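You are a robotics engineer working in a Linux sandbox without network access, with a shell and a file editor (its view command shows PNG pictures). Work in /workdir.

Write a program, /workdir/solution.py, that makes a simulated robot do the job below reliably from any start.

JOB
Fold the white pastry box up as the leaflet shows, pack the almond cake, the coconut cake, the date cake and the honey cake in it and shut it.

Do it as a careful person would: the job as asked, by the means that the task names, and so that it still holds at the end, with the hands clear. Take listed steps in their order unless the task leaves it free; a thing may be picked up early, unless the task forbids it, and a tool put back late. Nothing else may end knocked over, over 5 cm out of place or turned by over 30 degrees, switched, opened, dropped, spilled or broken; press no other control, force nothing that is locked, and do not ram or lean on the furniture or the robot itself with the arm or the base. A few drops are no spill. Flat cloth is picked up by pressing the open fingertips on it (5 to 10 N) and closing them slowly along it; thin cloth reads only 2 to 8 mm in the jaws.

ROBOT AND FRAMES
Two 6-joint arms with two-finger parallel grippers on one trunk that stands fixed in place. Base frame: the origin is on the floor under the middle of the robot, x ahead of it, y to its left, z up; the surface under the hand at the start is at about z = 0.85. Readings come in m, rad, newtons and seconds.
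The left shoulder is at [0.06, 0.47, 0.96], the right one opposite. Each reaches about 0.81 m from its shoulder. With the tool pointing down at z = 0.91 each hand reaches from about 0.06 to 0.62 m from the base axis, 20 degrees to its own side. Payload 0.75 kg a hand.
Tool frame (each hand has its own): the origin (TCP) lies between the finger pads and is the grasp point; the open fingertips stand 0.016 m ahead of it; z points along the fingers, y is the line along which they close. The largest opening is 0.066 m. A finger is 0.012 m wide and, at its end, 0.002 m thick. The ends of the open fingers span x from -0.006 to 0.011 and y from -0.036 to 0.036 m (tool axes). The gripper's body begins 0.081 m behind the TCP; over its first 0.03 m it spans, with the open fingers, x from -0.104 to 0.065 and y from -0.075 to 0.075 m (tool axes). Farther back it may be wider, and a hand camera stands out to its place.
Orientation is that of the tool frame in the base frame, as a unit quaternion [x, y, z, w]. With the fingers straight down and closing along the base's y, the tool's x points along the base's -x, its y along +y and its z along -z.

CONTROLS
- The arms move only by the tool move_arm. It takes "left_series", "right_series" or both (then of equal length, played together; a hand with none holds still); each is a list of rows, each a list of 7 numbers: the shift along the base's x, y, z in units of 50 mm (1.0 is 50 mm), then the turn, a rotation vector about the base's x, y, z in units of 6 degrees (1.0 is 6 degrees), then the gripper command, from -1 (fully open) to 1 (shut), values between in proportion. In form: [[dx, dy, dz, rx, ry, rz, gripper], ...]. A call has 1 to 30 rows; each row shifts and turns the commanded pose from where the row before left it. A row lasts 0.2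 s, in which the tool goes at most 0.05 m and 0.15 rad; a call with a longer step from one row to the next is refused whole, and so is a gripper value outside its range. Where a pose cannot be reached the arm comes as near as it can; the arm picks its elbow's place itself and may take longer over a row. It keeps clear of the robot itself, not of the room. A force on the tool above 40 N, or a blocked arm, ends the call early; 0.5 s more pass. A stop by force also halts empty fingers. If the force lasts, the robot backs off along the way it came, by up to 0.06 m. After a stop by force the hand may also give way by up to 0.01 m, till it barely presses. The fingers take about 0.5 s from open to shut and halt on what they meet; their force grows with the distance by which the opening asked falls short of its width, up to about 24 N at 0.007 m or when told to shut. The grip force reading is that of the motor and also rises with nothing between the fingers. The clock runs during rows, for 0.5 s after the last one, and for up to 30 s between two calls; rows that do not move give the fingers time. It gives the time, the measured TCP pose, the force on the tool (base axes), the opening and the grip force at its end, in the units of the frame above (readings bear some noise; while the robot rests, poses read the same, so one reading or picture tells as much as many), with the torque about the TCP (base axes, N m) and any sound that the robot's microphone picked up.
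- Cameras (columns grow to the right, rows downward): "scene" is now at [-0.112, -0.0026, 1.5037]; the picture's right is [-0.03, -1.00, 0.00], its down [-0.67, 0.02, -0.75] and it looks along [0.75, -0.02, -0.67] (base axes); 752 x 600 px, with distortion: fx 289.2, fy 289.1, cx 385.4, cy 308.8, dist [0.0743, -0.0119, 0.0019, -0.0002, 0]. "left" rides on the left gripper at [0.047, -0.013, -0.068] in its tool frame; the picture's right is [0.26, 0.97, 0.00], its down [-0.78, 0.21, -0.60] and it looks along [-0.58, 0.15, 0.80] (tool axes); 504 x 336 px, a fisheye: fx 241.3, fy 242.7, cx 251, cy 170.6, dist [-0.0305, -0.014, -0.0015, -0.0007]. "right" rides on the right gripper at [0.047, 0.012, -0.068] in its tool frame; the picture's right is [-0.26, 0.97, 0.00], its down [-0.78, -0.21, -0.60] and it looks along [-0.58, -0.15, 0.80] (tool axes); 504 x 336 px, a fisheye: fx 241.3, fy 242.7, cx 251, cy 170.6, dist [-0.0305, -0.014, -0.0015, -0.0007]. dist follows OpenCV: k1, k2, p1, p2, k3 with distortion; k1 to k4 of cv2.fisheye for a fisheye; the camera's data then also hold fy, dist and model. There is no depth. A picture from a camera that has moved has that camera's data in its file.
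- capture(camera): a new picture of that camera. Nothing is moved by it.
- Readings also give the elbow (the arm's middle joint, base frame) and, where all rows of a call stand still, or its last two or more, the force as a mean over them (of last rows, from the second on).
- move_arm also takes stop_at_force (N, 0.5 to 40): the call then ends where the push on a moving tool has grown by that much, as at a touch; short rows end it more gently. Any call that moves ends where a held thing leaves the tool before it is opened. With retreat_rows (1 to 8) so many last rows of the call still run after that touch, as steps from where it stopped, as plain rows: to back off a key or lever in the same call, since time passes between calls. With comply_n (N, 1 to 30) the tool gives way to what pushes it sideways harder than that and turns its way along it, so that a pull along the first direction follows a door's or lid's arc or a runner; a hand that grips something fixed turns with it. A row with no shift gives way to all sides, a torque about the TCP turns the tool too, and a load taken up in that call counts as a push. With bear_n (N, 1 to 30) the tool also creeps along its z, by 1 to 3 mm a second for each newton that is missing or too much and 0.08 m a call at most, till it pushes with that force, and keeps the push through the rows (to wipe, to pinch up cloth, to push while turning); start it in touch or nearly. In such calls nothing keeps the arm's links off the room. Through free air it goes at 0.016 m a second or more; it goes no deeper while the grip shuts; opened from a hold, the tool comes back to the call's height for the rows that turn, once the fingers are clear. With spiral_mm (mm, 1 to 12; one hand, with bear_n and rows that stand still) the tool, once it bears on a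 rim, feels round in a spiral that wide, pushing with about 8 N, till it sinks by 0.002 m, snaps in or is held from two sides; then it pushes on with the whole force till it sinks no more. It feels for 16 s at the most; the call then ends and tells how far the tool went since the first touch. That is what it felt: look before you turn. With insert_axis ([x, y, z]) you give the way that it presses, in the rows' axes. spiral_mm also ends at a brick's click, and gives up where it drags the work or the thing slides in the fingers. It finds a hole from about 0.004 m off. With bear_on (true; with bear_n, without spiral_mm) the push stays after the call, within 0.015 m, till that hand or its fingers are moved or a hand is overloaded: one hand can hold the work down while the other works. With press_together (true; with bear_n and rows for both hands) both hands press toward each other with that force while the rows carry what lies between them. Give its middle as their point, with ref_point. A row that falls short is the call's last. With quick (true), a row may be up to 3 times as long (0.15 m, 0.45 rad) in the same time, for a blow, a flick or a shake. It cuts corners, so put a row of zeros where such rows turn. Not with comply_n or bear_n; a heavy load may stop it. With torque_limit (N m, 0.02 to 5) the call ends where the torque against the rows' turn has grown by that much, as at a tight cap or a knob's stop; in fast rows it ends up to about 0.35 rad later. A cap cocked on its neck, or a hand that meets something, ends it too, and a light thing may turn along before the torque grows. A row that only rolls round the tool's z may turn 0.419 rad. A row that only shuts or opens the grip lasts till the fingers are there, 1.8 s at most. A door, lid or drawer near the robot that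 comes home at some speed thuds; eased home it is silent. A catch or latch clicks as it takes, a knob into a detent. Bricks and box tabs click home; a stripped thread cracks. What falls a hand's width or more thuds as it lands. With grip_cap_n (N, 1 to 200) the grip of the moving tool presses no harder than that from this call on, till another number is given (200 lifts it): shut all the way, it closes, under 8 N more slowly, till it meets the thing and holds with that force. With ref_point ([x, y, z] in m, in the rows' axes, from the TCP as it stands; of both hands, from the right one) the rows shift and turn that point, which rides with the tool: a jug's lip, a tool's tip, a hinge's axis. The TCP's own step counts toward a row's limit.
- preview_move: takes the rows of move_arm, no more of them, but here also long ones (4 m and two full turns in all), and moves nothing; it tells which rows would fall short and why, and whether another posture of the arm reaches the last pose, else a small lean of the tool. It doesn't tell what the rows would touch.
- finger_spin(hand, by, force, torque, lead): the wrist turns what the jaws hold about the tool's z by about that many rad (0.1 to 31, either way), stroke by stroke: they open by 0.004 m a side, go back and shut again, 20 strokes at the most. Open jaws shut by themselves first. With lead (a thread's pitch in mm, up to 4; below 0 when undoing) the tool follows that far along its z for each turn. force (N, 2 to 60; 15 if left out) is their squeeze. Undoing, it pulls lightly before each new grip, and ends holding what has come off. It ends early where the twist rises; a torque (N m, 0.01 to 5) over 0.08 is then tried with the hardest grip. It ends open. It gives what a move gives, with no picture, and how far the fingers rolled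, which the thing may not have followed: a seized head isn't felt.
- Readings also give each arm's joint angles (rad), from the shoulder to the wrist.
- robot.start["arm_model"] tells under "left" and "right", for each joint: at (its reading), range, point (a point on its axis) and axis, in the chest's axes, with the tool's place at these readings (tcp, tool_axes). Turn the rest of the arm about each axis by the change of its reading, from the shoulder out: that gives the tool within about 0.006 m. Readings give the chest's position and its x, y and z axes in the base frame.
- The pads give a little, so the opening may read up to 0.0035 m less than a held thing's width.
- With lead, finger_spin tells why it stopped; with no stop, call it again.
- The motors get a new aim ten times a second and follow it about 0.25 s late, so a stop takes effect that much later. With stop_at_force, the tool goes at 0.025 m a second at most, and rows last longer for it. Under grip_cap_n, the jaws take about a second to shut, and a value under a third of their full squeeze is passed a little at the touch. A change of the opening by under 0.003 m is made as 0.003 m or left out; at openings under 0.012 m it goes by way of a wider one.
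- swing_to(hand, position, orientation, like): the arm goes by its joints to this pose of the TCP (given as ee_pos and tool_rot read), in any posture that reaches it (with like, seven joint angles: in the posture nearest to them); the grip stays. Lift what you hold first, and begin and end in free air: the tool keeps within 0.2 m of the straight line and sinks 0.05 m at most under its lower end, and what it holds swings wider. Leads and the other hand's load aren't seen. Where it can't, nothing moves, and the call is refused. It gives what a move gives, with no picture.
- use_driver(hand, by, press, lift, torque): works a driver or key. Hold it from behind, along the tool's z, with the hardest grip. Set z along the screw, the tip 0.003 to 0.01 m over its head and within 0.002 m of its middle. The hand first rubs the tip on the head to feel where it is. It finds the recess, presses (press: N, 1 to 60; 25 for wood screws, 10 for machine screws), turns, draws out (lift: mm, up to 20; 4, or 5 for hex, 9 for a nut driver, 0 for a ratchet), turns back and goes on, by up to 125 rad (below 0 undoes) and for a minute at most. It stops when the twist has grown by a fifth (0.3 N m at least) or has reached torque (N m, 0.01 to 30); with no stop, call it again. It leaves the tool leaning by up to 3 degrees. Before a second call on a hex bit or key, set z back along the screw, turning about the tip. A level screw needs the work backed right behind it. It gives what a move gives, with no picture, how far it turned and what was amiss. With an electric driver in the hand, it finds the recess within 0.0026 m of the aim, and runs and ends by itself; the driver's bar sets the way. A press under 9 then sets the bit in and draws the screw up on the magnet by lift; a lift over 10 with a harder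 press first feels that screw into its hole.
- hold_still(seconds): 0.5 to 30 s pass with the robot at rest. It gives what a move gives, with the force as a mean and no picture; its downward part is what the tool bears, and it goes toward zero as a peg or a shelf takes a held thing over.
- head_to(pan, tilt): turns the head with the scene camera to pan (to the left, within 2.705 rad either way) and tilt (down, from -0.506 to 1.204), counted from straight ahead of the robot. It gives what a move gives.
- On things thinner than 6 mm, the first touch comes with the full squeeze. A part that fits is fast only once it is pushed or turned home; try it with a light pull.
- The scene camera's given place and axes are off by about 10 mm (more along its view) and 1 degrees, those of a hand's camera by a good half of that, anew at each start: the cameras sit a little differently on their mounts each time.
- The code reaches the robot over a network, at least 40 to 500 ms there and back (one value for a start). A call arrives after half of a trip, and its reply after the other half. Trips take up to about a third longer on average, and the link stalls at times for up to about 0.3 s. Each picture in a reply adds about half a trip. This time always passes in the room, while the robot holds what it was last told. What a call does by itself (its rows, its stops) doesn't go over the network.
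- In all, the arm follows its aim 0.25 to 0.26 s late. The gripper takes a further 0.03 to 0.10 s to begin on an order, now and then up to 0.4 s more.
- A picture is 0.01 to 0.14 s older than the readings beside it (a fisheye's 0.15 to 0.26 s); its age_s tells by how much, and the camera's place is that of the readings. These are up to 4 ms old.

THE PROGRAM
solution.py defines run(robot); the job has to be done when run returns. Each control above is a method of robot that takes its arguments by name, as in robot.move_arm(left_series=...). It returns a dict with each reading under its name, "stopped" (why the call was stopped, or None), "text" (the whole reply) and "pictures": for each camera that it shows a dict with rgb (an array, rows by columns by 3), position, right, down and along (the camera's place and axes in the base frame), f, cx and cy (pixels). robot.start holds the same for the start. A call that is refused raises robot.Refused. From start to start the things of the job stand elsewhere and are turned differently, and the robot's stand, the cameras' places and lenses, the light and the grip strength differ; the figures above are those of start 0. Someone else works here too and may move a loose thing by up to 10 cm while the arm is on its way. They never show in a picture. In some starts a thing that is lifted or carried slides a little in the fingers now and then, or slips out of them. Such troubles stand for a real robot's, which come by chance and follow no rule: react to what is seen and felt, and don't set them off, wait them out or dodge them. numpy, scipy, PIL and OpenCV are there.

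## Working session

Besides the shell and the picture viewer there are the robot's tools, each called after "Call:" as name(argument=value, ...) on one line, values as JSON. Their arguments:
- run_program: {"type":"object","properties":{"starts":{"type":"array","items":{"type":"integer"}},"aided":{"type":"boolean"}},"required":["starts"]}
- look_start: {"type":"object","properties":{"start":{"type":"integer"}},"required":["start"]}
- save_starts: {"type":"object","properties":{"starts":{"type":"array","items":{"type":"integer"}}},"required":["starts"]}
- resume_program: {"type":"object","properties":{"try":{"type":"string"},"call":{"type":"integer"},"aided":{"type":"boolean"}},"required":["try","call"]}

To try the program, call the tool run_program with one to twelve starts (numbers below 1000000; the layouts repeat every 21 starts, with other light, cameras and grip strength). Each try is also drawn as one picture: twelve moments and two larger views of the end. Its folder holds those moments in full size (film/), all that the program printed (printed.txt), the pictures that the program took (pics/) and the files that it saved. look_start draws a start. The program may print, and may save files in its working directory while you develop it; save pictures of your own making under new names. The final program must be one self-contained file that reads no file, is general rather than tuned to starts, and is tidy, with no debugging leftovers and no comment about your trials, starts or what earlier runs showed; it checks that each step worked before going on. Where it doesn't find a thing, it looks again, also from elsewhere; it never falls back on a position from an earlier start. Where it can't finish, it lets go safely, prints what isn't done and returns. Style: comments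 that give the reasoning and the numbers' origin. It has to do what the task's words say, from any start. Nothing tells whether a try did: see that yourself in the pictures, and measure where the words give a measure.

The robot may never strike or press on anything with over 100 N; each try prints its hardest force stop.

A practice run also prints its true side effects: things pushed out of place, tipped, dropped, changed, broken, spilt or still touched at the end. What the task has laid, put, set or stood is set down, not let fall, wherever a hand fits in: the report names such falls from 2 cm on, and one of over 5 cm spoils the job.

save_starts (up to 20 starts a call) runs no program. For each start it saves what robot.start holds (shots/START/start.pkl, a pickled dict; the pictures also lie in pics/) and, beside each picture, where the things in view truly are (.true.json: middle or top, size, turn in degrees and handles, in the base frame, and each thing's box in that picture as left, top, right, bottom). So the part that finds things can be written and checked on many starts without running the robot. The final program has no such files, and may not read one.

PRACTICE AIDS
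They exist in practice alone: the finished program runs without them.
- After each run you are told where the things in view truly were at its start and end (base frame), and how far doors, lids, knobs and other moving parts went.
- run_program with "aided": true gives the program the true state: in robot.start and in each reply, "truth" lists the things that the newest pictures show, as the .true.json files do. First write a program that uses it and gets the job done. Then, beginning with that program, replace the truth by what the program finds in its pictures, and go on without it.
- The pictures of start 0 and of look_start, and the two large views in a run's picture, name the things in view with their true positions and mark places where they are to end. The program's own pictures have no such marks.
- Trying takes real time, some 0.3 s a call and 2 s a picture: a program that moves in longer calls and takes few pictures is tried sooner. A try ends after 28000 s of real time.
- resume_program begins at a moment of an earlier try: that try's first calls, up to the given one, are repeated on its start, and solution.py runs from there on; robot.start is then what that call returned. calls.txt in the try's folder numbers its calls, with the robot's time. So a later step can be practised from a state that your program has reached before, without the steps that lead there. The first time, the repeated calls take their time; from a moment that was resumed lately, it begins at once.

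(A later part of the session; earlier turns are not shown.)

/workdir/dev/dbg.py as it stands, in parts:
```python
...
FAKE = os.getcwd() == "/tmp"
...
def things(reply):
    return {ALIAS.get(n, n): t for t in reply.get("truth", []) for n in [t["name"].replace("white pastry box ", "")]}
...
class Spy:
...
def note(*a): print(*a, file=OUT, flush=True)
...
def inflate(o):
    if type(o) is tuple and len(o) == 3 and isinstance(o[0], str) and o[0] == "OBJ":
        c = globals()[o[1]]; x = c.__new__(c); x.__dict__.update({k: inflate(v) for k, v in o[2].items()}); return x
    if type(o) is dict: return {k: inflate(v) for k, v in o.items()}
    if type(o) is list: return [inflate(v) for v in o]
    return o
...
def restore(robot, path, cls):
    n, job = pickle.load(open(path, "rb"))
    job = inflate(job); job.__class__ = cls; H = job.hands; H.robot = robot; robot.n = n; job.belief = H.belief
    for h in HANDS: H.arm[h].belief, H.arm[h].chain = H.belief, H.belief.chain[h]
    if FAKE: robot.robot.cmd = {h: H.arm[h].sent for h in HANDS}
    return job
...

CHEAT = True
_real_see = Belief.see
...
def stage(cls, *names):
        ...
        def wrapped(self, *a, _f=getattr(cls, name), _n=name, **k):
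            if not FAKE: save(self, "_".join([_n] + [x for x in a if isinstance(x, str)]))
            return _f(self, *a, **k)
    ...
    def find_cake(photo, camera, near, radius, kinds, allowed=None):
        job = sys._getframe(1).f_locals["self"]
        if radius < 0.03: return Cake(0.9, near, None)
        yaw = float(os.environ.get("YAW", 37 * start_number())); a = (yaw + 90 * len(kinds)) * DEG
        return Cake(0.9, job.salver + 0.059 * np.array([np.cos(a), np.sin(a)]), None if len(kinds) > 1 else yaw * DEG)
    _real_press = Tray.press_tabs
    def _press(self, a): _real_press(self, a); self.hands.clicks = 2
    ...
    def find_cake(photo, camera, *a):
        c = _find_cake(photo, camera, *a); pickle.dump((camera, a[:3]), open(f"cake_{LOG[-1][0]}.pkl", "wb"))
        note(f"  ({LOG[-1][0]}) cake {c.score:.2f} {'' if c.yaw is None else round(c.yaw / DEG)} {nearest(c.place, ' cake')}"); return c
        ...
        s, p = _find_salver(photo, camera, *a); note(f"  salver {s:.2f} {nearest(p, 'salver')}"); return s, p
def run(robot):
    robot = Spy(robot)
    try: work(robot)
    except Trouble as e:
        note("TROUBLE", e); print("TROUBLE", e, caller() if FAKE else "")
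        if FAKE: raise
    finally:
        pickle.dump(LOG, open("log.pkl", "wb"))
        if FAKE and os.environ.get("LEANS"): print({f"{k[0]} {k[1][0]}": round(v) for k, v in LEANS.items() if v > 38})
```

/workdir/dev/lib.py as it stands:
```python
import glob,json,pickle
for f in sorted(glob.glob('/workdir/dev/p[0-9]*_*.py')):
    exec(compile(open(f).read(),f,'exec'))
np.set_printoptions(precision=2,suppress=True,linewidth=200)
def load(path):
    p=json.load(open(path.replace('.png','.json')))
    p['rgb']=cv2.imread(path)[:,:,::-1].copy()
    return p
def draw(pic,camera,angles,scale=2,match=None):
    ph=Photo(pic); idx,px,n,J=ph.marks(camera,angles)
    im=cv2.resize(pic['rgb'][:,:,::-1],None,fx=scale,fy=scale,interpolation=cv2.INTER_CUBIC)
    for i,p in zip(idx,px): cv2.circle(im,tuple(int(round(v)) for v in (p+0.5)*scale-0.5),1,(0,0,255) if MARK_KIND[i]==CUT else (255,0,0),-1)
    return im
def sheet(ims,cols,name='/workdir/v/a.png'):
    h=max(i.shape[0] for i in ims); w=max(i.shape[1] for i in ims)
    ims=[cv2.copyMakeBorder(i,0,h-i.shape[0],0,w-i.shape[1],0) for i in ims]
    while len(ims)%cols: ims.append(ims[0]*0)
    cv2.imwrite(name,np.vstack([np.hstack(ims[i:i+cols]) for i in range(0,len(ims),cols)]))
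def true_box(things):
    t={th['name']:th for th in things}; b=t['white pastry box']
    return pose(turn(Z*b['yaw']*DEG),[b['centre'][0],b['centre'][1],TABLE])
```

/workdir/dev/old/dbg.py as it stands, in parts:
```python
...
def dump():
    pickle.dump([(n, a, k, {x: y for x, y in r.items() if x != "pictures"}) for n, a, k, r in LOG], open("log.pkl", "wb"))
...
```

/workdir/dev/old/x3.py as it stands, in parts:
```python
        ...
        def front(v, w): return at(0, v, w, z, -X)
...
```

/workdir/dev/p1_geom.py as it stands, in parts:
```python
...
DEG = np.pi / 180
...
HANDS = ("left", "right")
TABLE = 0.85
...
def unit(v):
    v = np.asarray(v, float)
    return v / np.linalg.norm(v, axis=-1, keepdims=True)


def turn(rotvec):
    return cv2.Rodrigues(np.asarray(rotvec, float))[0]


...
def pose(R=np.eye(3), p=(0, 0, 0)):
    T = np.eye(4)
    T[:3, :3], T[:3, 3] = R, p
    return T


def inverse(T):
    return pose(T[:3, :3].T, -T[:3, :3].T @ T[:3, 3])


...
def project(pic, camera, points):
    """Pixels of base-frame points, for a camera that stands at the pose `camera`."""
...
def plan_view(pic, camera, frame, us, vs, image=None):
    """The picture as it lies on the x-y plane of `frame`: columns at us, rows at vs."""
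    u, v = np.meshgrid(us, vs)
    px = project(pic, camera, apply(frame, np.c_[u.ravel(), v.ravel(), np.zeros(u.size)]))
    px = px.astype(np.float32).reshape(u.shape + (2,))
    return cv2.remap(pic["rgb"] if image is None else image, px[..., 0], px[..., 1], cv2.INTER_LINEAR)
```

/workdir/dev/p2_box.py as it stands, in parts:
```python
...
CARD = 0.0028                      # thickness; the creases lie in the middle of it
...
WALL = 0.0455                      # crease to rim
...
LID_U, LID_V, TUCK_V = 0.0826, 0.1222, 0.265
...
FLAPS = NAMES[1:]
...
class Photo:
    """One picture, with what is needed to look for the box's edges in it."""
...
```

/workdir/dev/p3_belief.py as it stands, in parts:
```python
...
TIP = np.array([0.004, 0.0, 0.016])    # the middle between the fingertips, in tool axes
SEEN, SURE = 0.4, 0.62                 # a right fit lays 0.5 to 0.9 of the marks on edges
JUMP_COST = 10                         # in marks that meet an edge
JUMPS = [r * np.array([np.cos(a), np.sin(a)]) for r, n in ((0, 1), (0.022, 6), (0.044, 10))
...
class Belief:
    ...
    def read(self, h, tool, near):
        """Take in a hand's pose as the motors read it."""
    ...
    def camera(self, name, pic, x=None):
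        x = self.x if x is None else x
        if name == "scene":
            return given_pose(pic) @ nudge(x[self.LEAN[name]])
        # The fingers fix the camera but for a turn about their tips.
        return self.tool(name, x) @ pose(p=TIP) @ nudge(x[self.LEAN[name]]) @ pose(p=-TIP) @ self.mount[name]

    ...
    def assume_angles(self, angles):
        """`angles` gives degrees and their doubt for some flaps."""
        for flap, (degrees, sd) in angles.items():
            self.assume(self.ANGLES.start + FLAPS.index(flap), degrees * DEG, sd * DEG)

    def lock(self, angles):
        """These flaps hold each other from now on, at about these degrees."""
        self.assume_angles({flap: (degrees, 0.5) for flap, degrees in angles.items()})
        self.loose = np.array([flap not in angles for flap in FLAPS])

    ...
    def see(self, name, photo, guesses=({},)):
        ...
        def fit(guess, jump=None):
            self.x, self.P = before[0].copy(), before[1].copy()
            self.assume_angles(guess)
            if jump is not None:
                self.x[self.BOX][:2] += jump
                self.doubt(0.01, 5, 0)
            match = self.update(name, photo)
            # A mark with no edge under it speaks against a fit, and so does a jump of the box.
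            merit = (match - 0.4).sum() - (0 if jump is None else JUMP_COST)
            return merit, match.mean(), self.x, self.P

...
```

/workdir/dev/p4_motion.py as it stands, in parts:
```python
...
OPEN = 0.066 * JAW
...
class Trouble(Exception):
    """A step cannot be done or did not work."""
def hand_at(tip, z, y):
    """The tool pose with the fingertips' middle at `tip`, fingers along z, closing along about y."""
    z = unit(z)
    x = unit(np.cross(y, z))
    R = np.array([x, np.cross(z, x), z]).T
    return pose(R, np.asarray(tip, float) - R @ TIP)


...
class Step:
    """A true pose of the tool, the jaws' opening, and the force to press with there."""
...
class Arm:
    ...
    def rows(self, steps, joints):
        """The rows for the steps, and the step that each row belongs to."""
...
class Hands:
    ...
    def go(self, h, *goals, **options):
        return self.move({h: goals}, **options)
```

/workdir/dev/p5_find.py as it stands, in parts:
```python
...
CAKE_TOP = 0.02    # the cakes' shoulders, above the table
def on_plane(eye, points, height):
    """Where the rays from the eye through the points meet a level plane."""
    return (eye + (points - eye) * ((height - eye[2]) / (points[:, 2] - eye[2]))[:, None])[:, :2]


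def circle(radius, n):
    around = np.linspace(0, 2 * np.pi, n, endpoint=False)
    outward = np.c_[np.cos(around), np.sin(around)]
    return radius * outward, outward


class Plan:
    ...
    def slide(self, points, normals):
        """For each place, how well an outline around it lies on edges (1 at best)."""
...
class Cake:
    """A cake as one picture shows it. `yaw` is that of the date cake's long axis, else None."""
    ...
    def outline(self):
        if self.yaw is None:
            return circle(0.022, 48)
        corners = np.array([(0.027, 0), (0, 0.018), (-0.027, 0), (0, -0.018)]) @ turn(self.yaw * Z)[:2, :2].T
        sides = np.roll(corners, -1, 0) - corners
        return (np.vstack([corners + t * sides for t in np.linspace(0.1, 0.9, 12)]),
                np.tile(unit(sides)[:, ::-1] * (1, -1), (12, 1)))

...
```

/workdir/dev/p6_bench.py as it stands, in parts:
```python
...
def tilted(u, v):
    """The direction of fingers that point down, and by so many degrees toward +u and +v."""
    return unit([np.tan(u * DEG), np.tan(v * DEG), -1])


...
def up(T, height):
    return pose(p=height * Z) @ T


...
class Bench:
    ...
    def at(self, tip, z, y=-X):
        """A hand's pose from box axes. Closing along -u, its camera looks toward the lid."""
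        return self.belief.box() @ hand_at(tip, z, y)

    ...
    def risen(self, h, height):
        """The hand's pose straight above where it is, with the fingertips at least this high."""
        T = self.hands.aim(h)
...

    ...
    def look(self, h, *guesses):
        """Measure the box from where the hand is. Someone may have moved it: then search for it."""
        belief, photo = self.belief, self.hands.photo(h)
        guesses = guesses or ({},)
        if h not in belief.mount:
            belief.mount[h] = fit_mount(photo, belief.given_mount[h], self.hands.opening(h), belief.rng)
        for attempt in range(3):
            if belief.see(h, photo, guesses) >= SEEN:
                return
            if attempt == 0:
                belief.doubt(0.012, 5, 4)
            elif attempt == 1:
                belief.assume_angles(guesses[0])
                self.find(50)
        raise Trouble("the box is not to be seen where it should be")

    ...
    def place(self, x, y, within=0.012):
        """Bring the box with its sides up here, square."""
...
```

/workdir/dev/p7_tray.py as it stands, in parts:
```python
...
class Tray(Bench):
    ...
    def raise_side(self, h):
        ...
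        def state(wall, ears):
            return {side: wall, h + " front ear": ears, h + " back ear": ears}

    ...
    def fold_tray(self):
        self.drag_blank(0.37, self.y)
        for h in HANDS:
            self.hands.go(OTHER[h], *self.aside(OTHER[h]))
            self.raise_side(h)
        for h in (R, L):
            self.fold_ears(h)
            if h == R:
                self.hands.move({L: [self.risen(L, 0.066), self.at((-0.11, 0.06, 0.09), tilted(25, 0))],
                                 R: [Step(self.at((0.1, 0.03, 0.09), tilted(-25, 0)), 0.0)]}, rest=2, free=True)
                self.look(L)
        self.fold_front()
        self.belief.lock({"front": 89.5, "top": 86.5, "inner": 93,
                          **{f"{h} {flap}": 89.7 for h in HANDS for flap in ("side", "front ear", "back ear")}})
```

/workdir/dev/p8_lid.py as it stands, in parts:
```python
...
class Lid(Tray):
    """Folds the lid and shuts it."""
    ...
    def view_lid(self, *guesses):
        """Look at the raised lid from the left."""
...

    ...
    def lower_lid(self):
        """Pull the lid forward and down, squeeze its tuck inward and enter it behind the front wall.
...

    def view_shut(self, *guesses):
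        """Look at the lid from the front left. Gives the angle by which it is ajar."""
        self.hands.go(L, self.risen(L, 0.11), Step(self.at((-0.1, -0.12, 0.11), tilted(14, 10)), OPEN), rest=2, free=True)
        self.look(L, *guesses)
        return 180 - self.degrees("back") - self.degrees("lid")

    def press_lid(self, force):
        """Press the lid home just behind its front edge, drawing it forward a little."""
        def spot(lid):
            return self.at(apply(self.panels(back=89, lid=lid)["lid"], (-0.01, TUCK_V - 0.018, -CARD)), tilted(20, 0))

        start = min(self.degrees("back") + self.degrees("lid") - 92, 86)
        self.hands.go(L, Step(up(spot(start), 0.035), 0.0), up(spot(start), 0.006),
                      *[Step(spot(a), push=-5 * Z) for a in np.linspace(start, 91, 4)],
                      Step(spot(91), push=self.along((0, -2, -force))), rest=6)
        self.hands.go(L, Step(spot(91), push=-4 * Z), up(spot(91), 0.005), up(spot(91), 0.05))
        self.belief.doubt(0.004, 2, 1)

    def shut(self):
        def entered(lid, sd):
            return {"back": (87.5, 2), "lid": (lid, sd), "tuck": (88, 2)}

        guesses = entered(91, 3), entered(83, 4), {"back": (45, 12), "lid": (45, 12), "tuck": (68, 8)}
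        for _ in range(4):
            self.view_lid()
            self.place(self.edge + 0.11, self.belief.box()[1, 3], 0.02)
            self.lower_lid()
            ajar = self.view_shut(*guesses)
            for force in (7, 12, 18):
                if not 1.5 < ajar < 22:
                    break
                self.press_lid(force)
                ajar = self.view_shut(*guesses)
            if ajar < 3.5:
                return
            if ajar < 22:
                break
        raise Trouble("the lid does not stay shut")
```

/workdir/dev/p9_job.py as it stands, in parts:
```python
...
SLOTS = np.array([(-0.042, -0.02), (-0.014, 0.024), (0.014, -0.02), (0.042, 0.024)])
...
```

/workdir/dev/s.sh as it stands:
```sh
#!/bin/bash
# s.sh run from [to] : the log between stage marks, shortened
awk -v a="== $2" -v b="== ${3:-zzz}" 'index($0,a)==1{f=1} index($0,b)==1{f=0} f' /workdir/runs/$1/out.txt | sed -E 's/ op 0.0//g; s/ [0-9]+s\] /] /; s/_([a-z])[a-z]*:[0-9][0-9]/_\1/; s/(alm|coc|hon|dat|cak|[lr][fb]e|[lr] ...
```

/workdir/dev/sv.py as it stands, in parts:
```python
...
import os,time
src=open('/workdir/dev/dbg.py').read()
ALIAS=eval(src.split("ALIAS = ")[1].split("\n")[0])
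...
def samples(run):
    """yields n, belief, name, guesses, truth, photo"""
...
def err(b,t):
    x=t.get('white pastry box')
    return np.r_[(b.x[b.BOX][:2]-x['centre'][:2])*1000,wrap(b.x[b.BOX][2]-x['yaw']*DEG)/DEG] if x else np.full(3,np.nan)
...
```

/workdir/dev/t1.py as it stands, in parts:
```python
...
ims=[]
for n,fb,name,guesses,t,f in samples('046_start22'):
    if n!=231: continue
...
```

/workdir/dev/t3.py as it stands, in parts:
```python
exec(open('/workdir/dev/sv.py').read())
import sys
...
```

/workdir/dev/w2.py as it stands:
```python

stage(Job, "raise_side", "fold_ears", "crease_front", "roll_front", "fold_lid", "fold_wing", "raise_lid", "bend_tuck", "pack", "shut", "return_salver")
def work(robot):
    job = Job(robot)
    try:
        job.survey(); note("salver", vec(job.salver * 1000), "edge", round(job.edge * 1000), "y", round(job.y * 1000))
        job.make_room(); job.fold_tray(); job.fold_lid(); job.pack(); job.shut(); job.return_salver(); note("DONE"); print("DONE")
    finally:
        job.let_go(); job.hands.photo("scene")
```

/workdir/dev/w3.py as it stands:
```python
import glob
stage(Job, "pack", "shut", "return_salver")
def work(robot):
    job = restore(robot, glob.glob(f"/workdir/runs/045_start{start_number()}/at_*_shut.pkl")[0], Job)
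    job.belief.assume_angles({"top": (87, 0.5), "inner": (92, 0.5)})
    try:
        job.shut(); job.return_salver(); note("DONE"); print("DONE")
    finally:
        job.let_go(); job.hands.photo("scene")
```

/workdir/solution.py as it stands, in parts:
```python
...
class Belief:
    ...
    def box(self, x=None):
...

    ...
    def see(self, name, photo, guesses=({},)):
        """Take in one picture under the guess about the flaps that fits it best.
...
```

```bash
cd /workdir && cat > dev/t5.py <<'E'
import pickle,numpy as np
np.set_printoptions(precision=0,suppress=True)
D=pickle.load(open('/tmp/a.pkl','rb'))+pickle.load(open('/tmp/b.pkl','rb'))
def bad(f): 
    e=f[1]; fl=max([abs(a-b) for k,(a,b) in f[2].items() if k not in('top','inner')],default=0)
    return np.hypot(*e[:2])>11 or abs(e[2])>4 or fl>16
def d(f): return f"m{(f[0]-.4).sum():.0f} s{f[0].mean():.2f} n{len(f[0])} {f[1]} "+' '.join(f"{k[:2]}{a:.0f}/{b:.0f}" for k,(a,b) in f[2].items() if k in('back','lid','tuck'))
for run,n,locked,g,e0,fits in D:
    k=len(g); mer=[(f[0]-.4).sum()-(8 if i>=k else 0) for i,f in enumerate(fits)]
    i=int(np.argmax(mer[:k]))
    if fits[i][0].mean()<.62: i=int(np.argmax(mer))
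    if bad(fits[i]) or fits[i][0].mean()<.4:
        good=[j for j in range(len(fits)) if not bad(fits[j])]
        print(run[-2:],n,'e0',e0,'GOT',d(fits[i]),'GOOD',d(fits[max(good,key=lambda j:mer[j])]) if good else None)
E
python3 dev/t5.py
```

```text
22 239 e0 [28. -7.  3.] GOT m36 s0.62 n165 [ 2.  4. -0.] li87/44 GOOD m35 s0.60 n177 [-1.  4.  0.] li46/44
22 251 e0 [28. -8.  2.] GOT m33 s0.63 n143 [-3. 12. -1.] li90/46 GOOD m27 s0.56 n172 [-1.  5. -0.] li47/46
26 233 e0 [34. -2. -0.] GOT m-22 s0.30 n218 [ 23. -15.   4.] ba39/86 li81/83 GOOD None
26 261 e0 [36.  1. -0.] GOT m71 s0.65 n283 [ 15. -20.  -1.] li96/94 tu91/86 GOOD m43 s0.64 n181 [-1.  6. -0.] li94/94 tu91/86
26 269 e0 [25. -5. -0.] GOT m43 s0.59 n233 [12. -4. -0.] li91/95 tu91/84 GOOD m38 s0.59 n195 [-1.  3. -0.] li95/95 tu91/84
27 232 e0 [28. -5. -1.] GOT m52 s0.64 n217 [-3.  4.  1.] li89/43 GOOD m51 s0.62 n234 [-1.  3.  0.] li46/43
27 252 e0 [31. -4.  1.] GOT m43 s0.56 n265 [ 15. -19.   0.] li94/95 tu91/85 GOOD m42 s0.63 n183 [-1.  3.  0.] li95/95 tu91/85
27 254 e0 [34. -6.  0.] GOT m5 s0.43 n142 [-27.   1.  -0.] ba26/87 li95/95 GOOD None
27 265 e0 [30. -8.  5.] GOT m40 s0.57 n231 [18. -2.  0.] ba94/87 li87/95 tu91/84 GOOD m40 s0.64 n165 [0. 1. 0.] ba86/87 li91/95 tu91/84
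30 297 e0 [ 73.  -4. -14.] GOT m73 s0.68 n258 [10. -4. -1.]  GOOD m73 s0.70 n246 [10. -3. -1.] 
32 247 e0 [5. 6. 0.] GOT m13 s0.46 n206 [20.  5.  0.] li43/43 tu91/65 GOOD None
34 232 e0 [ 30. -13.   0.] GOT m43 s0.64 n182 [-5. -2. -0.] li86/41 GOOD m34 s0.57 n195 [-7. -4. -0.] li42/41
40 317 e0 [-5.  5.  0.] GOT m26 s0.50 n258 [-2.  2.  0.] li42/42 tu89/65 GOOD None
```

```bash
cd /workdir && grep -n -A12 "^def plan_view" dev/p1_geom.py && cat > dev/t6.py <<'E'
exec(open('/workdir/dev/sv.py').read())
SURE=0
LOCK={"front": 89.5, "top": 86.5, "inner": 93,**{f"{h} {flap}": 89.7 for h in HANDS for flap in ("side", "front ear", "back ear")}}
ims=[];keep=[]
for run in ['045_start%d'%k for k in (22,25,26,27,30,32,34,40)]+['046_start22']:
  c=0
  for n,fb,name,guesses,t,f in samples(run):
    if not('tuck' in guesses[0] and 'back' in guesses[0] and guesses[0]['back'][0]>80) or name=='scene': continue
    x=t.get('white pastry box')
    if not x: continue
    c+=1
    if c>2 and t.get('lid',{'now':0})['now']<60: continue
    b=inflate(fb); b.loose=np.ones(len(FLAPS),bool); b.lock(LOCK)
    b.x[b.BOX]=x['centre'][0]+.001,x['centre'][1]+.003,x['yaw']*DEG
    L=t.get('lid',{'now':45})['now']
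    pic=load(f); ph=Photo(pic)
    s=b.see(name,ph,[{'back':(87 if L>60 else 47,2),'lid':(L,2),'tuck':(88 if L>60 else 65,2)}])
    us,vs=np.arange(-.1,.1,.001),np.arange(-.09,.09,.001)
    cam=b.camera(name,pic); P=b.box()@pose(p=0.0485*Z)
    im=plan_view(pic,cam,P,us,vs,pic['rgb']); bl=plan_view(pic,cam,P,us,vs,ph.blind)
    keep.append((run,n,L,im,bl))
    im=np.ascontiguousarray(im[::-1,:,::-1]); cv2.putText(im,f"{run[-2:]}/{n} {L:.0f} {s:.2f}",(2,12),0,.42,(0,255,0),1); ims.append(im)
pickle.dump(keep,open('/tmp/k.pkl','wb')); sheet(ims,8)
E
python3 dev/t6.py
```

```text
170:def plan_view(pic, camera, frame, us, vs, image=None):
171-    """The picture as it lies on the x-y plane of `frame`: columns at us, rows at vs."""
172-    u, v = np.meshgrid(us, vs)
173-    px = project(pic, camera, apply(frame, np.c_[u.ravel(), v.ravel(), np.zeros(u.size)]))
174-    px = px.astype(np.float32).reshape(u.shape + (2,))
175-    return cv2.remap(pic["rgb"] if image is None else image, px[..., 0], px[..., 1], cv2.INTER_LINEAR)
```

View /workdir/v/a.png

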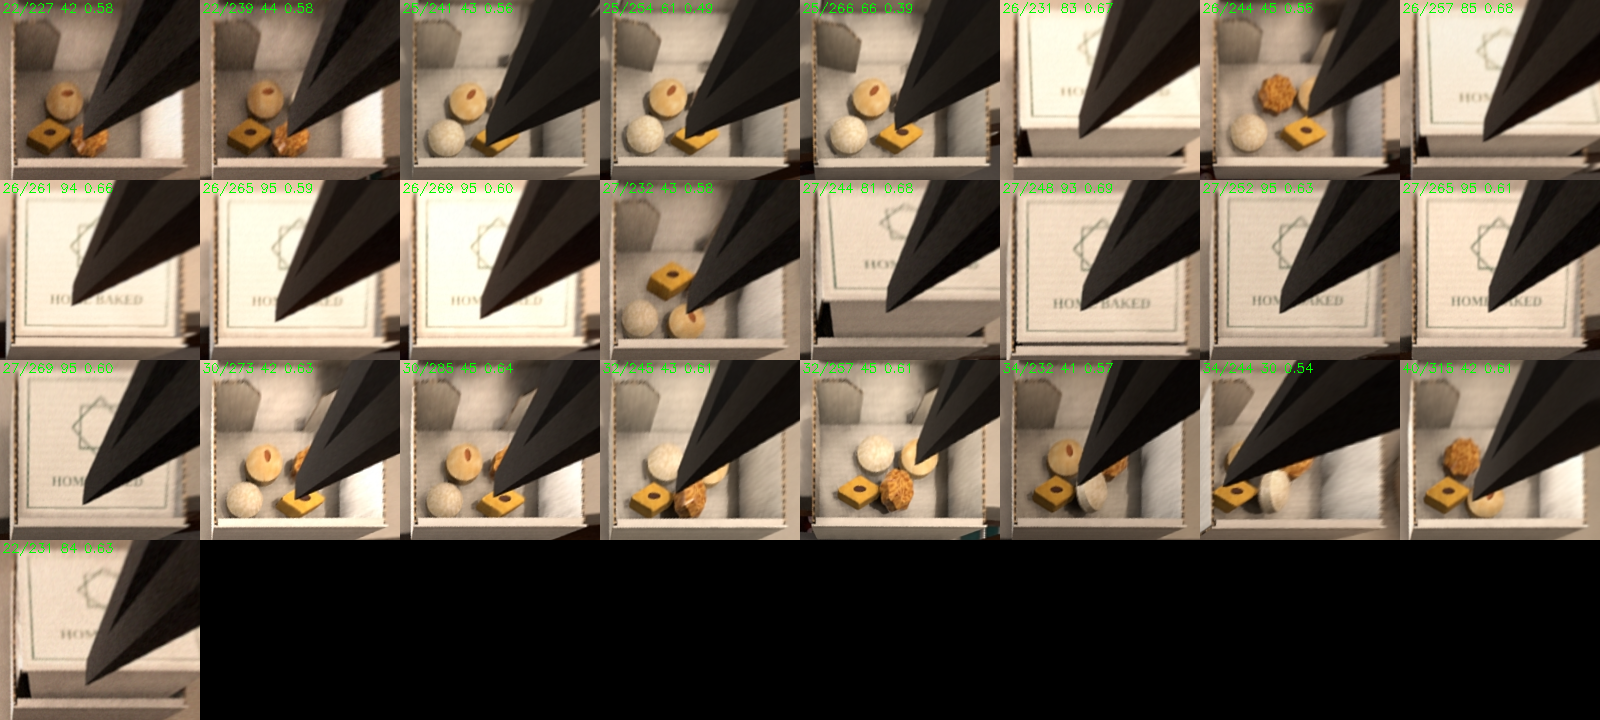

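```bash
cd /workdir && cat > dev/t7.py <<'E'
exec(open('/workdir/dev/sv.py').read())
for n,fb,name,guesses,t,f in samples('046_start22'): pass
b=inflate(fb); pic=load(f); ph=Photo(pic)
m=(ph.blind>0); m[:95,120:400]=0
u,v=np.meshgrid(np.linspace(-.09,.09,19),np.linspace(-.078,.078,14)); P=np.c_[u.ravel(),v.ravel(),np.full(u.size,.048)]
P=np.vstack([P,np.c_[np.linspace(-.09,.09,19),np.full(19,-.078),np.zeros(19)]])
res=[]
for tu in np.arange(-.1,0.01,.01):
  for tv in (-.13,-.12,-.11,-.1,-.09):
    for a in (10,15,20,25):
      for c in (0,10,20):
        cam=hand_at((tu,tv,.12),tilted(a,c),-X)@b.mount['left']; px=project(pic,cam,P).round().astype(int)
        ok=(px[:,0]>5)&(px[:,0]<498)&(px[:,1]>12)&(px[:,1]<330); ok[ok]=~m[px[ok,1],px[ok,0]]
        res.append((round(ok.mean(),2),round(tu,2),tv,a,c,cam[:3,3].round(3)))
for r in sorted(res,key=lambda r:-r[0])[:12]: print(r)
for run,n,L,im,bl in pickle.load(open('/tmp/k.pkl','rb')):
    im=im.astype(np.float32)[26:150,35:165]; im[bl[26:150,35:165]>0.1]=np.nan
    ch=(im[...,0]-im[...,2])/im.sum(2); rows=np.nanmedian(im.mean(2),1)
    print(run[-2:],n,round(L),'col',round(float(np.nanpercentile(ch,96)-np.nanmedian(ch)),3),'band',int((rows[:64]<0.8*np.nanmedian(rows[64:])).sum()),end=' | ')
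E
python3 dev/t7.py
```

```text
(np.float64(0.94), np.float64(-0.05), -0.1, 25, 20, array([-0.07, -0.17,  0.18]))
(np.float64(0.94), np.float64(-0.05), -0.09, 25, 20, array([-0.07, -0.16,  0.18]))
(np.float64(0.94), np.float64(-0.04), -0.1, 25, 20, array([-0.06, -0.17,  0.18]))
(np.float64(0.94), np.float64(-0.04), -0.09, 25, 20, array([-0.06, -0.16,  0.18]))
(np.float64(0.94), np.float64(-0.03), -0.13, 25, 10, array([-0.06, -0.19,  0.2 ]))
(np.float64(0.93), np.float64(-0.06), -0.13, 25, 20, array([-0.08, -0.2 ,  0.18]))
(np.float64(0.93), np.float64(-0.06), -0.12, 25, 20, array([-0.08, -0.19,  0.18]))
(np.float64(0.93), np.float64(-0.06), -0.11, 25, 20, array([-0.08, -0.18,  0.18]))
(np.float64(0.93), np.float64(-0.06), -0.1, 25, 20, array([-0.08, -0.17,  0.18]))
(np.float64(0.93), np.float64(-0.06), -0.09, 25, 20, array([-0.08, -0.16,  0.18]))
(np.float64(0.93), np.float64(-0.05), -0.13, 25, 20, array([-0.07, -0.2 ,  0.18]))
(np.float64(0.93), np.float64(-0.05), -0.12, 25, 20, array([-0.07, -0.19,  0.18]))
22 227 42 col 0.294 band 30 | 22 239 44 col 0.289 band 20 | 25 241 43 col 0.162 band 3 | 25 254 61 col 0.18 band 26 | 25 266 66 col 0.259 band 17 | 26 231 83 col 0.058 band 27 | 26 244 45 col 0.286 band 6 | 26 257 85 col 0.054 band 20 | 26 261 94 col 0.026 band 0 | 26 265 95 col 0.031 band 0 | 26 269 95 col 0.043 band 0 | 27 232 43 col 0.271 band 0 | 27 244 81 col 0.027 band 35 | 27 248 93 col 0.006 band 0 | 27 252 95 col 0.006 band 0 | 27 265 95 col 0.006 band 1 | 27 269 95 col 0.006 band 1 | 30 273 42 col 0.235 band 1 | 30 285 45 col 0.244 band 0 | 32 245 43 col 0.275 band 30 | 32 257 45 col 0.282 band 7 | 34 232 41 col 0.285 band 4 | 34 244 30 col 0.266 band 2 | 40 315 42 col 0.304 band 29 | 22 231 84 col 0.048 band 24 | 
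```

```bash
cd /workdir && python3 - <<'E'
s=open('dev/p8_lid.py').read()
a=s.index("    def view_shut(");b=s.index("    def press_lid(")
s=s[:a]+'''    def view_shut(self):
        """Look at the box from the front. Gives the angle by which its lid is ajar.

        Open or shut, it has nearly the same edges, so this goes by shades: cakes show as warm
        colour, and as much of the tuck as stands out as a dark band behind the front wall."""
        belief, sprung = self.belief, {"back": (45, 12), "lid": (45, 12), "tuck": (66, 5)}
        self.hands.go(L, self.risen(L, 0.12), Step(self.at((-0.04, -0.1, 0.12), tilted(25, 20)), OPEN), rest=2, free=True)
        photo = self.look(L, *[{"back": (87.5, 2), "lid": (lid, 3), "tuck": (88, 2)} for lid in (92, 84)], sprung)
        camera = inverse(up(belief.box(), WALL + CARD)) @ belief.camera(L, photo.pic)
        us, vs = np.arange(-65, 65) / 1000, np.arange(-64, 60) / 1000
        rgb, blind = (plan_view(photo.pic, camera, np.eye(4), us, vs, image) for image in (photo.pic["rgb"], photo.blind))
        rgb, clear = rgb + 1.0, blind < 0.1
        warmth = ((rgb[..., 0] - rgb[..., 2]) / rgb.sum(2))[clear]
        if len(warmth) < 2000 or np.percentile(warmth, 96) - np.median(warmth) > 0.11:    # cakes 0.25, a lid 0.05
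            belief.assume_angles(sprung)
            return 90
        rows = np.ma.median(np.ma.masked_array(rgb.mean(2), ~clear), 1)
        band = np.ma.filled(rows[vs < 0] < 0.8 * np.ma.median(rows[vs >= 0]), False).sum() / 1000
        ajar = band * camera[2, 3] / (vs[0] + band - camera[1, 3]) / (TUCK_V - LID_V) / DEG
        belief.assume_angles({"back": (87.5, 2), "lid": (92.5 - ajar, 2), "tuck": (88, 2)})
        return ajar

'''+s[b:]
a=s.index("    def shut(self):")
s=s[:a]+'''    def shut(self):
        for _ in range(4):
            self.view_lid()
            self.place(self.edge + 0.11, self.belief.box()[1, 3], 0.02)
            self.lower_lid()
            ajar = self.view_shut()
            for force in (7, 12, 18):
                if not 1 < ajar < 22:
                    break
                self.press_lid(force)
                ajar = self.view_shut()
            if ajar < 3:
                return
            if ajar < 22:
                break
        raise Trouble("the lid does not stay shut")
'''
open('dev/p8_lid.py','w').write(s)
s=open('dev/p6_bench.py').read()
s=s.replace('''            if belief.see(h, photo, guesses) >= SEEN:
                return
''','''            if belief.see(h, photo, guesses) >= SEEN:
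                return photo
''')
open('dev/p6_bench.py','w').write(s)
s=open('dev/p3_belief.py').read()
s=s.replace("JUMP_COST = 10 ","JUMP_COST = 8  ").replace("(match - 0.4).sum()","(match - 0.45).sum()").replace("0.4, 0.62  ","0.4, 0.58  ")
open('dev/p3_belief.py','w').write(s)
s=open('dev/dbg.py').read()
s=s.replace("CHEAT = True","CHEAT = False")
s=s.replace('''    _real_press = Tray''','''    Lid.view_shut = lambda self, f=Lid.view_shut: 0 * f(self)
    _real_press = Tray''')
s+='''    _view_shut = Lid.view_shut
    def view_shut(self):
        a = _view_shut(self); note(f"  ajar {a:.1f}"); return a
    Lid.view_shut = view_shut
'''.replace("XX","")
# keep the addition inside the "if not FAKE" block
i=s.index("def run(robot):"); j=s.index("    _view_shut = Lid.view_shut")
s=s[:i]+s[j:]+s[i:j]
s=s.replace("job.belief = H.belief\n","job.belief = H.belief\n    if not hasattr(job.belief, 'loose'): job.belief.loose = np.ones(len(FLAPS), bool)\n")
open('dev/dbg.py','w').write(s)
s=open('dev/w3.py').read()
s=s.replace('''job.belief.assume_angles({"top": (87, 0.5), "inner": (92, 0.5)})''','''job.belief.lock({"front": 89.5, "top": 86.5, "inner": 93, **{f"{h} {flap}": 89.7 for h in HANDS for flap in ("side", "front ear", "back ear")}})''')
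open('dev/w3.py','w').write(s)
E
dev/mk.sh dev/w2.py; dev/dry.sh 1 2>&1 | tail -3; dev/mk.sh dev/w3.py
cat > dev/ck.py <<'E'
exec(open('/workdir/dev/sv.py').read())
def cakes(run):
    d=glob.glob('/workdir/runs/'+run)[0]
    log=pickle.load(open(d+'/log.pkl','rb')); caps=[l for l in log if l[1]=='capture']
    fs=[f for f in sorted(glob.glob(d+'/pics/*.png'),key=lambda f:int(os.path.basename(f).split('_')[0])) if '/000_' not in f][-len(caps):]
    for l,f in zip(caps,fs):
        if os.path.exists(f'{d}/cake_{l[0]}.pkl'):
            cam,(near,radius,kinds)=pickle.load(open(f'{d}/cake_{l[0]}.pkl','rb'))
            yield l[0],cam,near,radius,kinds,{k:v for k,v in things(l[3]).items() if k.endswith(' cake')},f
E
cat > dev/t8.py <<'E'
exec(open('/workdir/dev/ck.py').read())
ims=[]
for run in ('045_start32','045_start26'):
  for n,cam,near,radius,kinds,t,f in cakes(run):
    if radius>0.03: continue
    pic=load(f); c=find_cake(Photo(pic),cam,near,radius,kinds)
    k=min(t,key=lambda k:np.linalg.norm(near-t[k]['centre'][:2])); im=cv2.resize(pic['rgb'][:,:,::-1],None,fx=2,fy=2,interpolation=cv2.INTER_CUBIC)
    print(n,k,t[k]['size'],t[k]['centre'],(near-t[k]['centre'][:2])*1000,(c.place-t[k]['centre'][:2])*1000,(cam[:3,3]-t[k]['centre'])*1000)
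    for pl,col in ((c.place,(0,0,255)),(near,(0,255,0))):
      for hgt in (0.004,0.02):
        for p in project(pic,cam,np.c_[pl+c.outline()[0],np.full(48,TABLE+hgt)]): cv2.circle(im,tuple((p*2+.5).round().astype(int)),1,col,-1)
    x,y=(project(pic,cam,np.r_[near,TABLE+.012][None])[0]*2).astype(int); ims.append(im[max(0,y-170):y+170,x-200:x+200])
sheet(ims,4)
E
python3 dev/t8.py
```

```text
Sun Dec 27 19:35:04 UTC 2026
call 224  right limit 26 q5 11 jump 29
DONE
end: call 235 time 446
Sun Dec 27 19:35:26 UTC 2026
193 date cake [0.053, 0.036, 0.018] [0.314, -0.207, 0.863] [9.34 3.76] [9.34 9.76] [ 71.48 -94.69 102.57]
204 coconut cake [0.046, 0.046, 0.02] [0.406, -0.133, 0.864] [5.34 3.76] [ 9.34 -2.24] [ -11.21 -110.47  104.4 ]
215 honey cake [0.044, 0.044, 0.019] [0.322, -0.124, 0.863] [7.34 4.76] [ 9.34 -1.24] [ -9.   -92.61 121.64]
226 almond cake [0.046, 0.046, 0.02] [0.397, -0.217, 0.864] [4.34 3.76] [10.34 -2.24] [-14.53 -95.12 119.02]
179 coconut cake [0.046, 0.046, 0.02] [0.335, -0.179, 0.864] [2. 6.] [2. 0.] [ -8.66 -89.66 116.27]
190 honey cake [0.044, 0.044, 0.019] [0.336, -0.263, 0.863] [3. 4.] [7. 2.] [ -7.15 -91.68 116.95]
201 date cake [0.053, 0.036, 0.018] [0.42, -0.261, 0.863] [7. 6.] [9. 6.] [-57.21 -64.79 116.88]
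212 almond cake [0.046, 0.046, 0.02] [0.419, -0.177, 0.864] [-2.  4.] [ 4. -2.] [ -9.14 -90.98 118.28]
```

View /workdir/v/a.png

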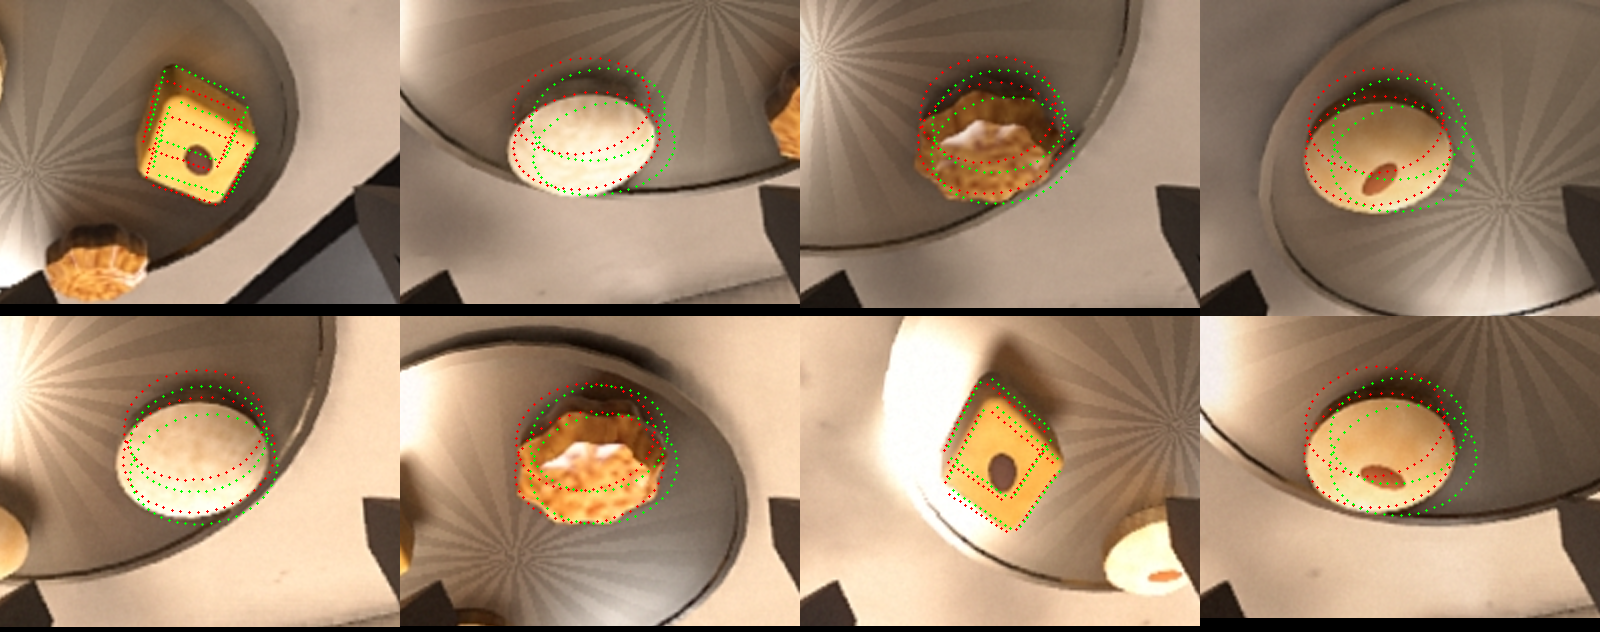

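Call:
resume_program(try="045_start22", call=215, aided=true)

```text
start 22: the program ran to its end; ended at 471 s after 21 calls; force stops 0; side effects: none; picture: runs/047_start22/film.png
truly, at the start (base frame, m): white pastry box middle [0.398, 0.069, 0.851], turned -99.0 degrees; almond cake middle [0.426, -0.297, 0.864], turned 99.0 degrees; white pastry box inside top [0.4, 0.069, 0.853], turned -99.0 degrees; coconut cake middle [0.358, -0.248, 0.864], turned 9.0 degrees; date cake middle [0.377, -0.365, 0.863], turned 9.0 degrees; honey cake middle [0.309, -0.316, 0.863], turned 99.0 degrees; white pastry box right front ear middle [0.28, -0.022, 0.851], turned to -0.0 degrees (shut 90.0, open 0.0); white pastry box front wall middle [0.3, 0.085, 0.851], turned to -0.0 degrees (shut 90.0, open 0.0); white pastry box wall top middle [0.275, 0.089, 0.851], turned to -0.0 degrees (shut 90.0, open 0.0); white pastry box inner wall middle [0.249, 0.094, 0.851], turned to -0.0 degrees (shut 90.0, open 0.0); white pastry box right side middle [0.38, -0.039, 0.851], turned to 0.0 degrees (shut 90.0, open 0.0); cake salver middle [0.367, -0.307, 0.853], turned 54.0 degrees; white pastry box left front ear middle [0.315, 0.193, 0.851], turned to -0.0 degrees (shut 90.0, open 0.0); white pastry box right back ear middle [0.478, -0.054, 0.851], turned to 0.0 degrees (shut 90.0, open 0.0); white pastry box left side middle [0.416, 0.177, 0.851], turned to 0.0 degrees (shut 90.0, open 0.0); white pastry box back wall middle [0.496, 0.053, 0.851], turned to -0.0 degrees (shut 90.0, open 0.0)
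truly, at the end (base frame, m): white pastry box middle [0.32, 0.033, 0.851], turned -93.0 degrees; white pastry box inside top [0.322, 0.033, 0.853], turned -93.0 degrees; white pastry box wall top middle [0.247, 0.037, 0.897], turned to 86.0 degrees (shut 90.0, open 0.0); white pastry box lid flap middle [0.255, 0.037, 0.876], turned to 86.1 degrees (shut 90.0, open 0.0); white pastry box front wall middle [0.243, 0.037, 0.874], turned to 89.4 degrees (shut 90.0, open 0.0); white pastry box inner wall middle [0.25, 0.037, 0.875], turned to 93.1 degrees (shut 90.0, open 0.0); white pastry box lid middle [0.327, 0.033, 0.896], turned to 93.5 degrees (shut 90.0, open 0.0); white pastry box left side middle [0.325, 0.12, 0.874], turned to 89.4 degrees (shut 90.0, open 0.0); white pastry box right lid wing middle [0.32, -0.047, 0.878], turned to 96.7 degrees (shut 90.0, open 0.0); white pastry box right side middle [0.315, -0.053, 0.874], turned to 90.5 degrees (shut 90.0, open 0.0); white pastry box back wall middle [0.398, 0.029, 0.874], turned to 87.3 degrees (shut 90.0, open 0.0); cake salver middle [0.367, -0.307, 0.853], turned 54.0 degrees; orange half middle [0.595, -0.425, 0.868], turned 83.0 degrees; orange half middle [0.68, -0.425, 0.868], turned 88.0 degrees
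truly, parts that move: white pastry box right front ear turns from 90 (shut) to 0 (open) degrees: -0 at the start, -0 to 89.6 on the way, 89.6 at the end; white pastry box front wall turns from 90 (shut) to 0 (open) degrees: -0 at the start, -0 to 89.4 on the way, 89.4 at the end; white pastry box wall top turns from 90 (shut) to 0 (open) degrees: -0 at the start, -0 to 86.1 on the way, 86 at the end; white pastry box inner wall turns from 90 (shut) to 0 (open) degrees: -0 at the start, -0 to 93.1 on the way, 93.1 at the end; white pastry box right side turns from 90 (shut) to 0 (open) degrees: 0 at the start, 0 to 90.5 on the way, 90.5 at the end; white pastry box left front ear turns from 90 (shut) to 0 (open) degrees: -0 at the start, -0 to 89.6 on the way, 89.6 at the end; white pastry box right back ear turns from 90 (shut) to 0 (open) degrees: 0 at the start, 0 to 93.2 on the way, 89.4 at the end; white pastry box left side turns from 90 (shut) to 0 (open) degrees: 0 at the start, 0 to 89.4 on the way, 89.4 at the end
DONE
```

```bash
cd /workdir && dev/s.sh 047_start22 shut | tail -18 | cut -c1-140; cat > dev/t9.py <<'E'
exec(open('/workdir/dev/ck.py').read())
S=[]
for k in (22,25,26,27,30,32,34):
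  run=f'045_start{k}'; log=pickle.load(open(f'/workdir/runs/{run}/log.pkl','rb')); i=0
  cl=[c for c in cakes(run)]
  for n,cam,near,radius,kinds,t,f in cl:
    if radius>0.03: continue
    name=min(t,key=lambda k:np.linalg.norm(near-t[k]['centre'][:2]))
    fin=None
    for l in log:
        if n+4<l[0]<=n+10:
            th=things(l[3])
            if name in th and 'white pastry box' in th: fin=th
    c=find_cake(Photo(load(f)),cam,near,radius,kinds)
    if fin:
        b=fin['white pastry box']; Rm=turn(b['yaw']*DEG*Z)[:2,:2]; uv=(np.array(fin[name]['centre'][:2])-b['centre'][:2])@Rm
        e=(uv-SLOTS[i])*1000
        print(k,i,name[:4],'placed err',e.round(),'tilt',fin[name].get('tilt'),'close-overview',((c.place-near)*1000).round(),'ov-true',((near-t[name]['centre'][:2])*1000).round(), 'yaw',None if c.yaw is None else round(c.yaw/DEG))
        S.append((name,cam,near,kinds,f,c.place,e))
    i+=1
pickle.dump(S,open('/tmp/c.pkl','wb'))
E
python3 dev/t9.py
```

```text
[221] lower_l85 L -18,-51,95 off 2,-1,1 F -4,-4,0 op 44.4 | box=317,30,-90 ba=89 li=67 tu=73
[222] lower_l86 L -23,-41,81 off -3,5,0 F 4,0,2 op 31.0 R 30,84,20 off 0,-5,-2 F -1,6,-2 | box=321,35,-94 ba=90 li=69 tu=122
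[223] lower_l88 L -23,-44,63 off -3,6,2 F -5,-4,3 op 32.3 | ba=91 li=77  STOP in row 5 (left hand): the held thing left the tool; the comman
[224] lower_l88 L -22,-44,64 off -2,7,2 F 0,-2,3 op 32.3 | ba=90 li=78 tu=123
[225] lower_l90 L -21,-46,63 off -1,5,4 F -4,-2,2 op 31.9 R 32,106,27 off 2,2,5 F 6,-7,0 | box=321,33,-94 ba=91
[226] lower_l91 L -21,-57,53 off -1,1,0 F -5,-4,1 op 41.7 | box=320,33,-93 li=90 tu=91
[227] lower_l93 L -19,-57,103 off 1,2,0 F -1,0,-3 op 41.3 R 149,116,93 off -1,2,1 F -4,6,-1 | li=89 tu=89
[228] view_s03 L -39,-99,122 off 1,1,2 F 5,3,0 op 68.4 |
  (229) see left 0.70 0.5s err 1,6,0 rw 100/97
  ajar 3.5
[230] press_l25 L -13,-54,44 off -3,-6,-6 F 0,1,3 | li=93 tu=87
[231] press_l28 L -11,-49,98 off -1,-2,-2 F -1,-1,-4 | li=94 tu=86
[232] view_s03 L -39,-102,121 off 1,-2,1 F 5,2,1 op 68.0 |
  (233) see left 0.67 0.4s err 1,6,0 rw 100/97
  ajar 0.0
== return_salver call 233
DONE
[234] let_g85 L -39,-102,199 off 1,-2,-1 F 0,-1,-4 op 68.0 R 150,124,200 off -3,0,0 F 1,0,-3 op 12.6 |
22 0 date placed err [-1. -1.] tilt 0 close-overview [ 2. -2.] ov-true [8. 5.] yaw 5
22 1 almo placed err [-7. -2.] tilt 0 close-overview [ 2. -8.] ov-true [5. 5.] yaw None
22 2 hone placed err [-5. -4.] tilt 0 close-overview [ 2. -8.] ov-true [6. 6.] yaw None
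22 3 coco placed err [-6. -3.] tilt 0 close-overview [ 2. -6.] ov-true [5. 4.] yaw None
25 0 coco placed err [-4. -2.] tilt 0 close-overview [ 4. -8.] ov-true [3. 8.] yaw None
25 1 almo placed err [-4. -4.] tilt 0 close-overview [ 4. -6.] ov-true [1. 7.] yaw None
25 2 date placed err [ 0. -5.] tilt 0 close-overview [ 2. -2.] ov-true [6. 9.] yaw 55
25 3 hone placed err [-4. -6.] tilt 0 close-overview [ 4. -4.] ov-true [4. 8.] yaw None
26 0 coco placed err [-7. -2.] tilt 0 close-overview [ 0. -6.] ov-true [2. 6.] yaw None
26 1 hone placed err [-0. -4.] tilt 0 close-overview [ 4. -2.] ov-true [3. 4.] yaw None
26 2 date placed err [ 4. -6.] tilt 0 close-overview [2. 0.] ov-true [7. 6.] yaw 50
26 3 almo placed err [-6. -5.] tilt 0 close-overview [ 6. -6.] ov-true [-2.  4.] yaw None
27 0 coco placed err [-9.  1.] tilt 0 close-overview [ 0. -4.] ov-true [2. 3.] yaw None
27 1 date placed err [ 3. -1.] tilt 0 close-overview [2. 4.] ov-true [2. 2.] yaw 125
27 2 almo placed err [-6. -5.] tilt 0 close-overview [ 2. -2.] ov-true [-0.  1.] yaw None
27 3 hone placed err [-7. -5.] tilt 0 close-overview [ 4. -2.] ov-true [-1.  1.] yaw None
30 0 coco placed err [-5. -4.] tilt 0 close-overview [ 4. -2.] ov-true [-5.  0.] yaw None
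30 1 almo placed err [-7. -4.] tilt 0 close-overview [ 4. -6.] ov-true [-7. -2.] yaw None
30 2 date placed err [ 9. -5.] tilt 0 close-overview [6. 8.] ov-true [-5. -2.] yaw 100
30 3 hone placed err [-3. -6.] tilt 0 close-overview [6. 0.] ov-true [-7. -2.] yaw None
32 0 date placed err [10. -2.] tilt 0 close-overview [0. 6.] ov-true [9. 4.] yaw 135
32 1 coco placed err [-4. -2.] tilt 0 close-overview [ 4. -6.] ov-true [5. 4.] yaw None
32 2 hone placed err [-6. -5.] tilt 34 close-overview [ 2. -6.] ov-true [7. 5.] yaw None
32 3 almo placed err [-5. -5.] tilt 0 close-overview [ 6. -6.] ov-true [4. 4.] yaw None
34 0 date placed err [10. -3.] tilt 0 close-overview [2. 8.] ov-true [-7. -5.] yaw 110
34 1 almo placed err [-8. -2.] tilt 0 close-overview [ 0. -8.] ov-true [-8. -6.] yaw None
34 2 coco placed err [-6. -2.] tilt 34 close-overview [ 2. -6.] ov-true [-9. -7.] yaw None
34 3 hone placed err [-9. -3.] tilt 0 close-overview [ 2. -6.] ov-true [-11.  -8.] yaw None
```

```bash
cd /workdir && cat > dev/t10.py <<'E'
exec(open('/workdir/dev/ck.py').read())
S=pickle.load(open('/tmp/c.pkl','rb')); P=[Photo(load(s[4])) for s in S]
def mk(fh,nh):
    def best(self, plan, eye, allowed):
        points, normals = self.outline()
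        far = normals @ (self.place - eye[:2]) > 0
        seen = on_plane(eye, np.c_[self.place + points, TABLE + np.where(far, fh, nh)], TABLE + CAKE_TOP)
        score, *place = plan.best(plan.slide(seen - self.place, normals) * allowed)
        return Cake(score, np.array(place), self.yaw)
    Cake.best=best
for fh,nh in ((.02,.008),(.02,.014),(.02,.018),(.017,.014),(.023,.02),(.022,.022),(.016,.016),(.023,.004)):
    mk(fh,nh); r={}
    for (name,cam,near,kinds,f,used,e),ph in zip(S,P):
        c=find_cake(ph,cam,near,0.018,kinds)
        d=unit(cam[:2,3]-near)      # toward the camera = +u at the grip
        r.setdefault(name[:4],[]).append(((c.place-used)@d*1000-e[0],c.score))
    print(fh,nh,' | '.join(f"{k} {np.mean([a for a,_ in v]):.1f}±{np.std([a for a,_ in v]):.1f} s{np.min([a for _,a in v]):.2f}" for k,v in sorted(r.items())))
E
python3 dev/t10.py
```

```text
0.02 0.008 almo 6.2±1.3 s0.60 | coco 5.9±1.7 s0.54 | date -5.1±4.2 s0.63 | hone 4.8±2.6 s0.47
0.02 0.014 almo 5.1±3.8 s0.59 | coco 4.4±3.9 s0.49 | date -2.8±2.9 s0.74 | hone 6.8±5.1 s0.43
0.02 0.018 almo 3.5±2.3 s0.63 | coco 3.7±1.7 s0.56 | date -3.3±2.6 s0.78 | hone 6.5±6.3 s0.46
0.017 0.014 almo -0.3±2.2 s0.65 | coco 0.3±1.7 s0.62 | date -6.5±3.0 s0.79 | hone 2.7±6.6 s0.45
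0.023 0.02 almo 5.1±3.3 s0.61 | coco 6.1±1.4 s0.49 | date 0.7±2.4 s0.76 | hone 7.7±5.1 s0.45
0.022 0.022 almo 5.6±2.3 s0.64 | coco 6.3±1.8 s0.60 | date 0.2±2.2 s0.78 | hone 8.2±5.7 s0.43
0.016 0.016 almo -0.1±1.7 s0.62 | coco 0.6±2.3 s0.62 | date -6.1±2.2 s0.77 | hone 3.0±7.2 s0.48
0.023 0.004 almo 6.3±1.4 s0.63 | coco 7.4±2.1 s0.60 | date -2.8±6.7 s0.59 | hone 6.0±2.1 s0.55
```

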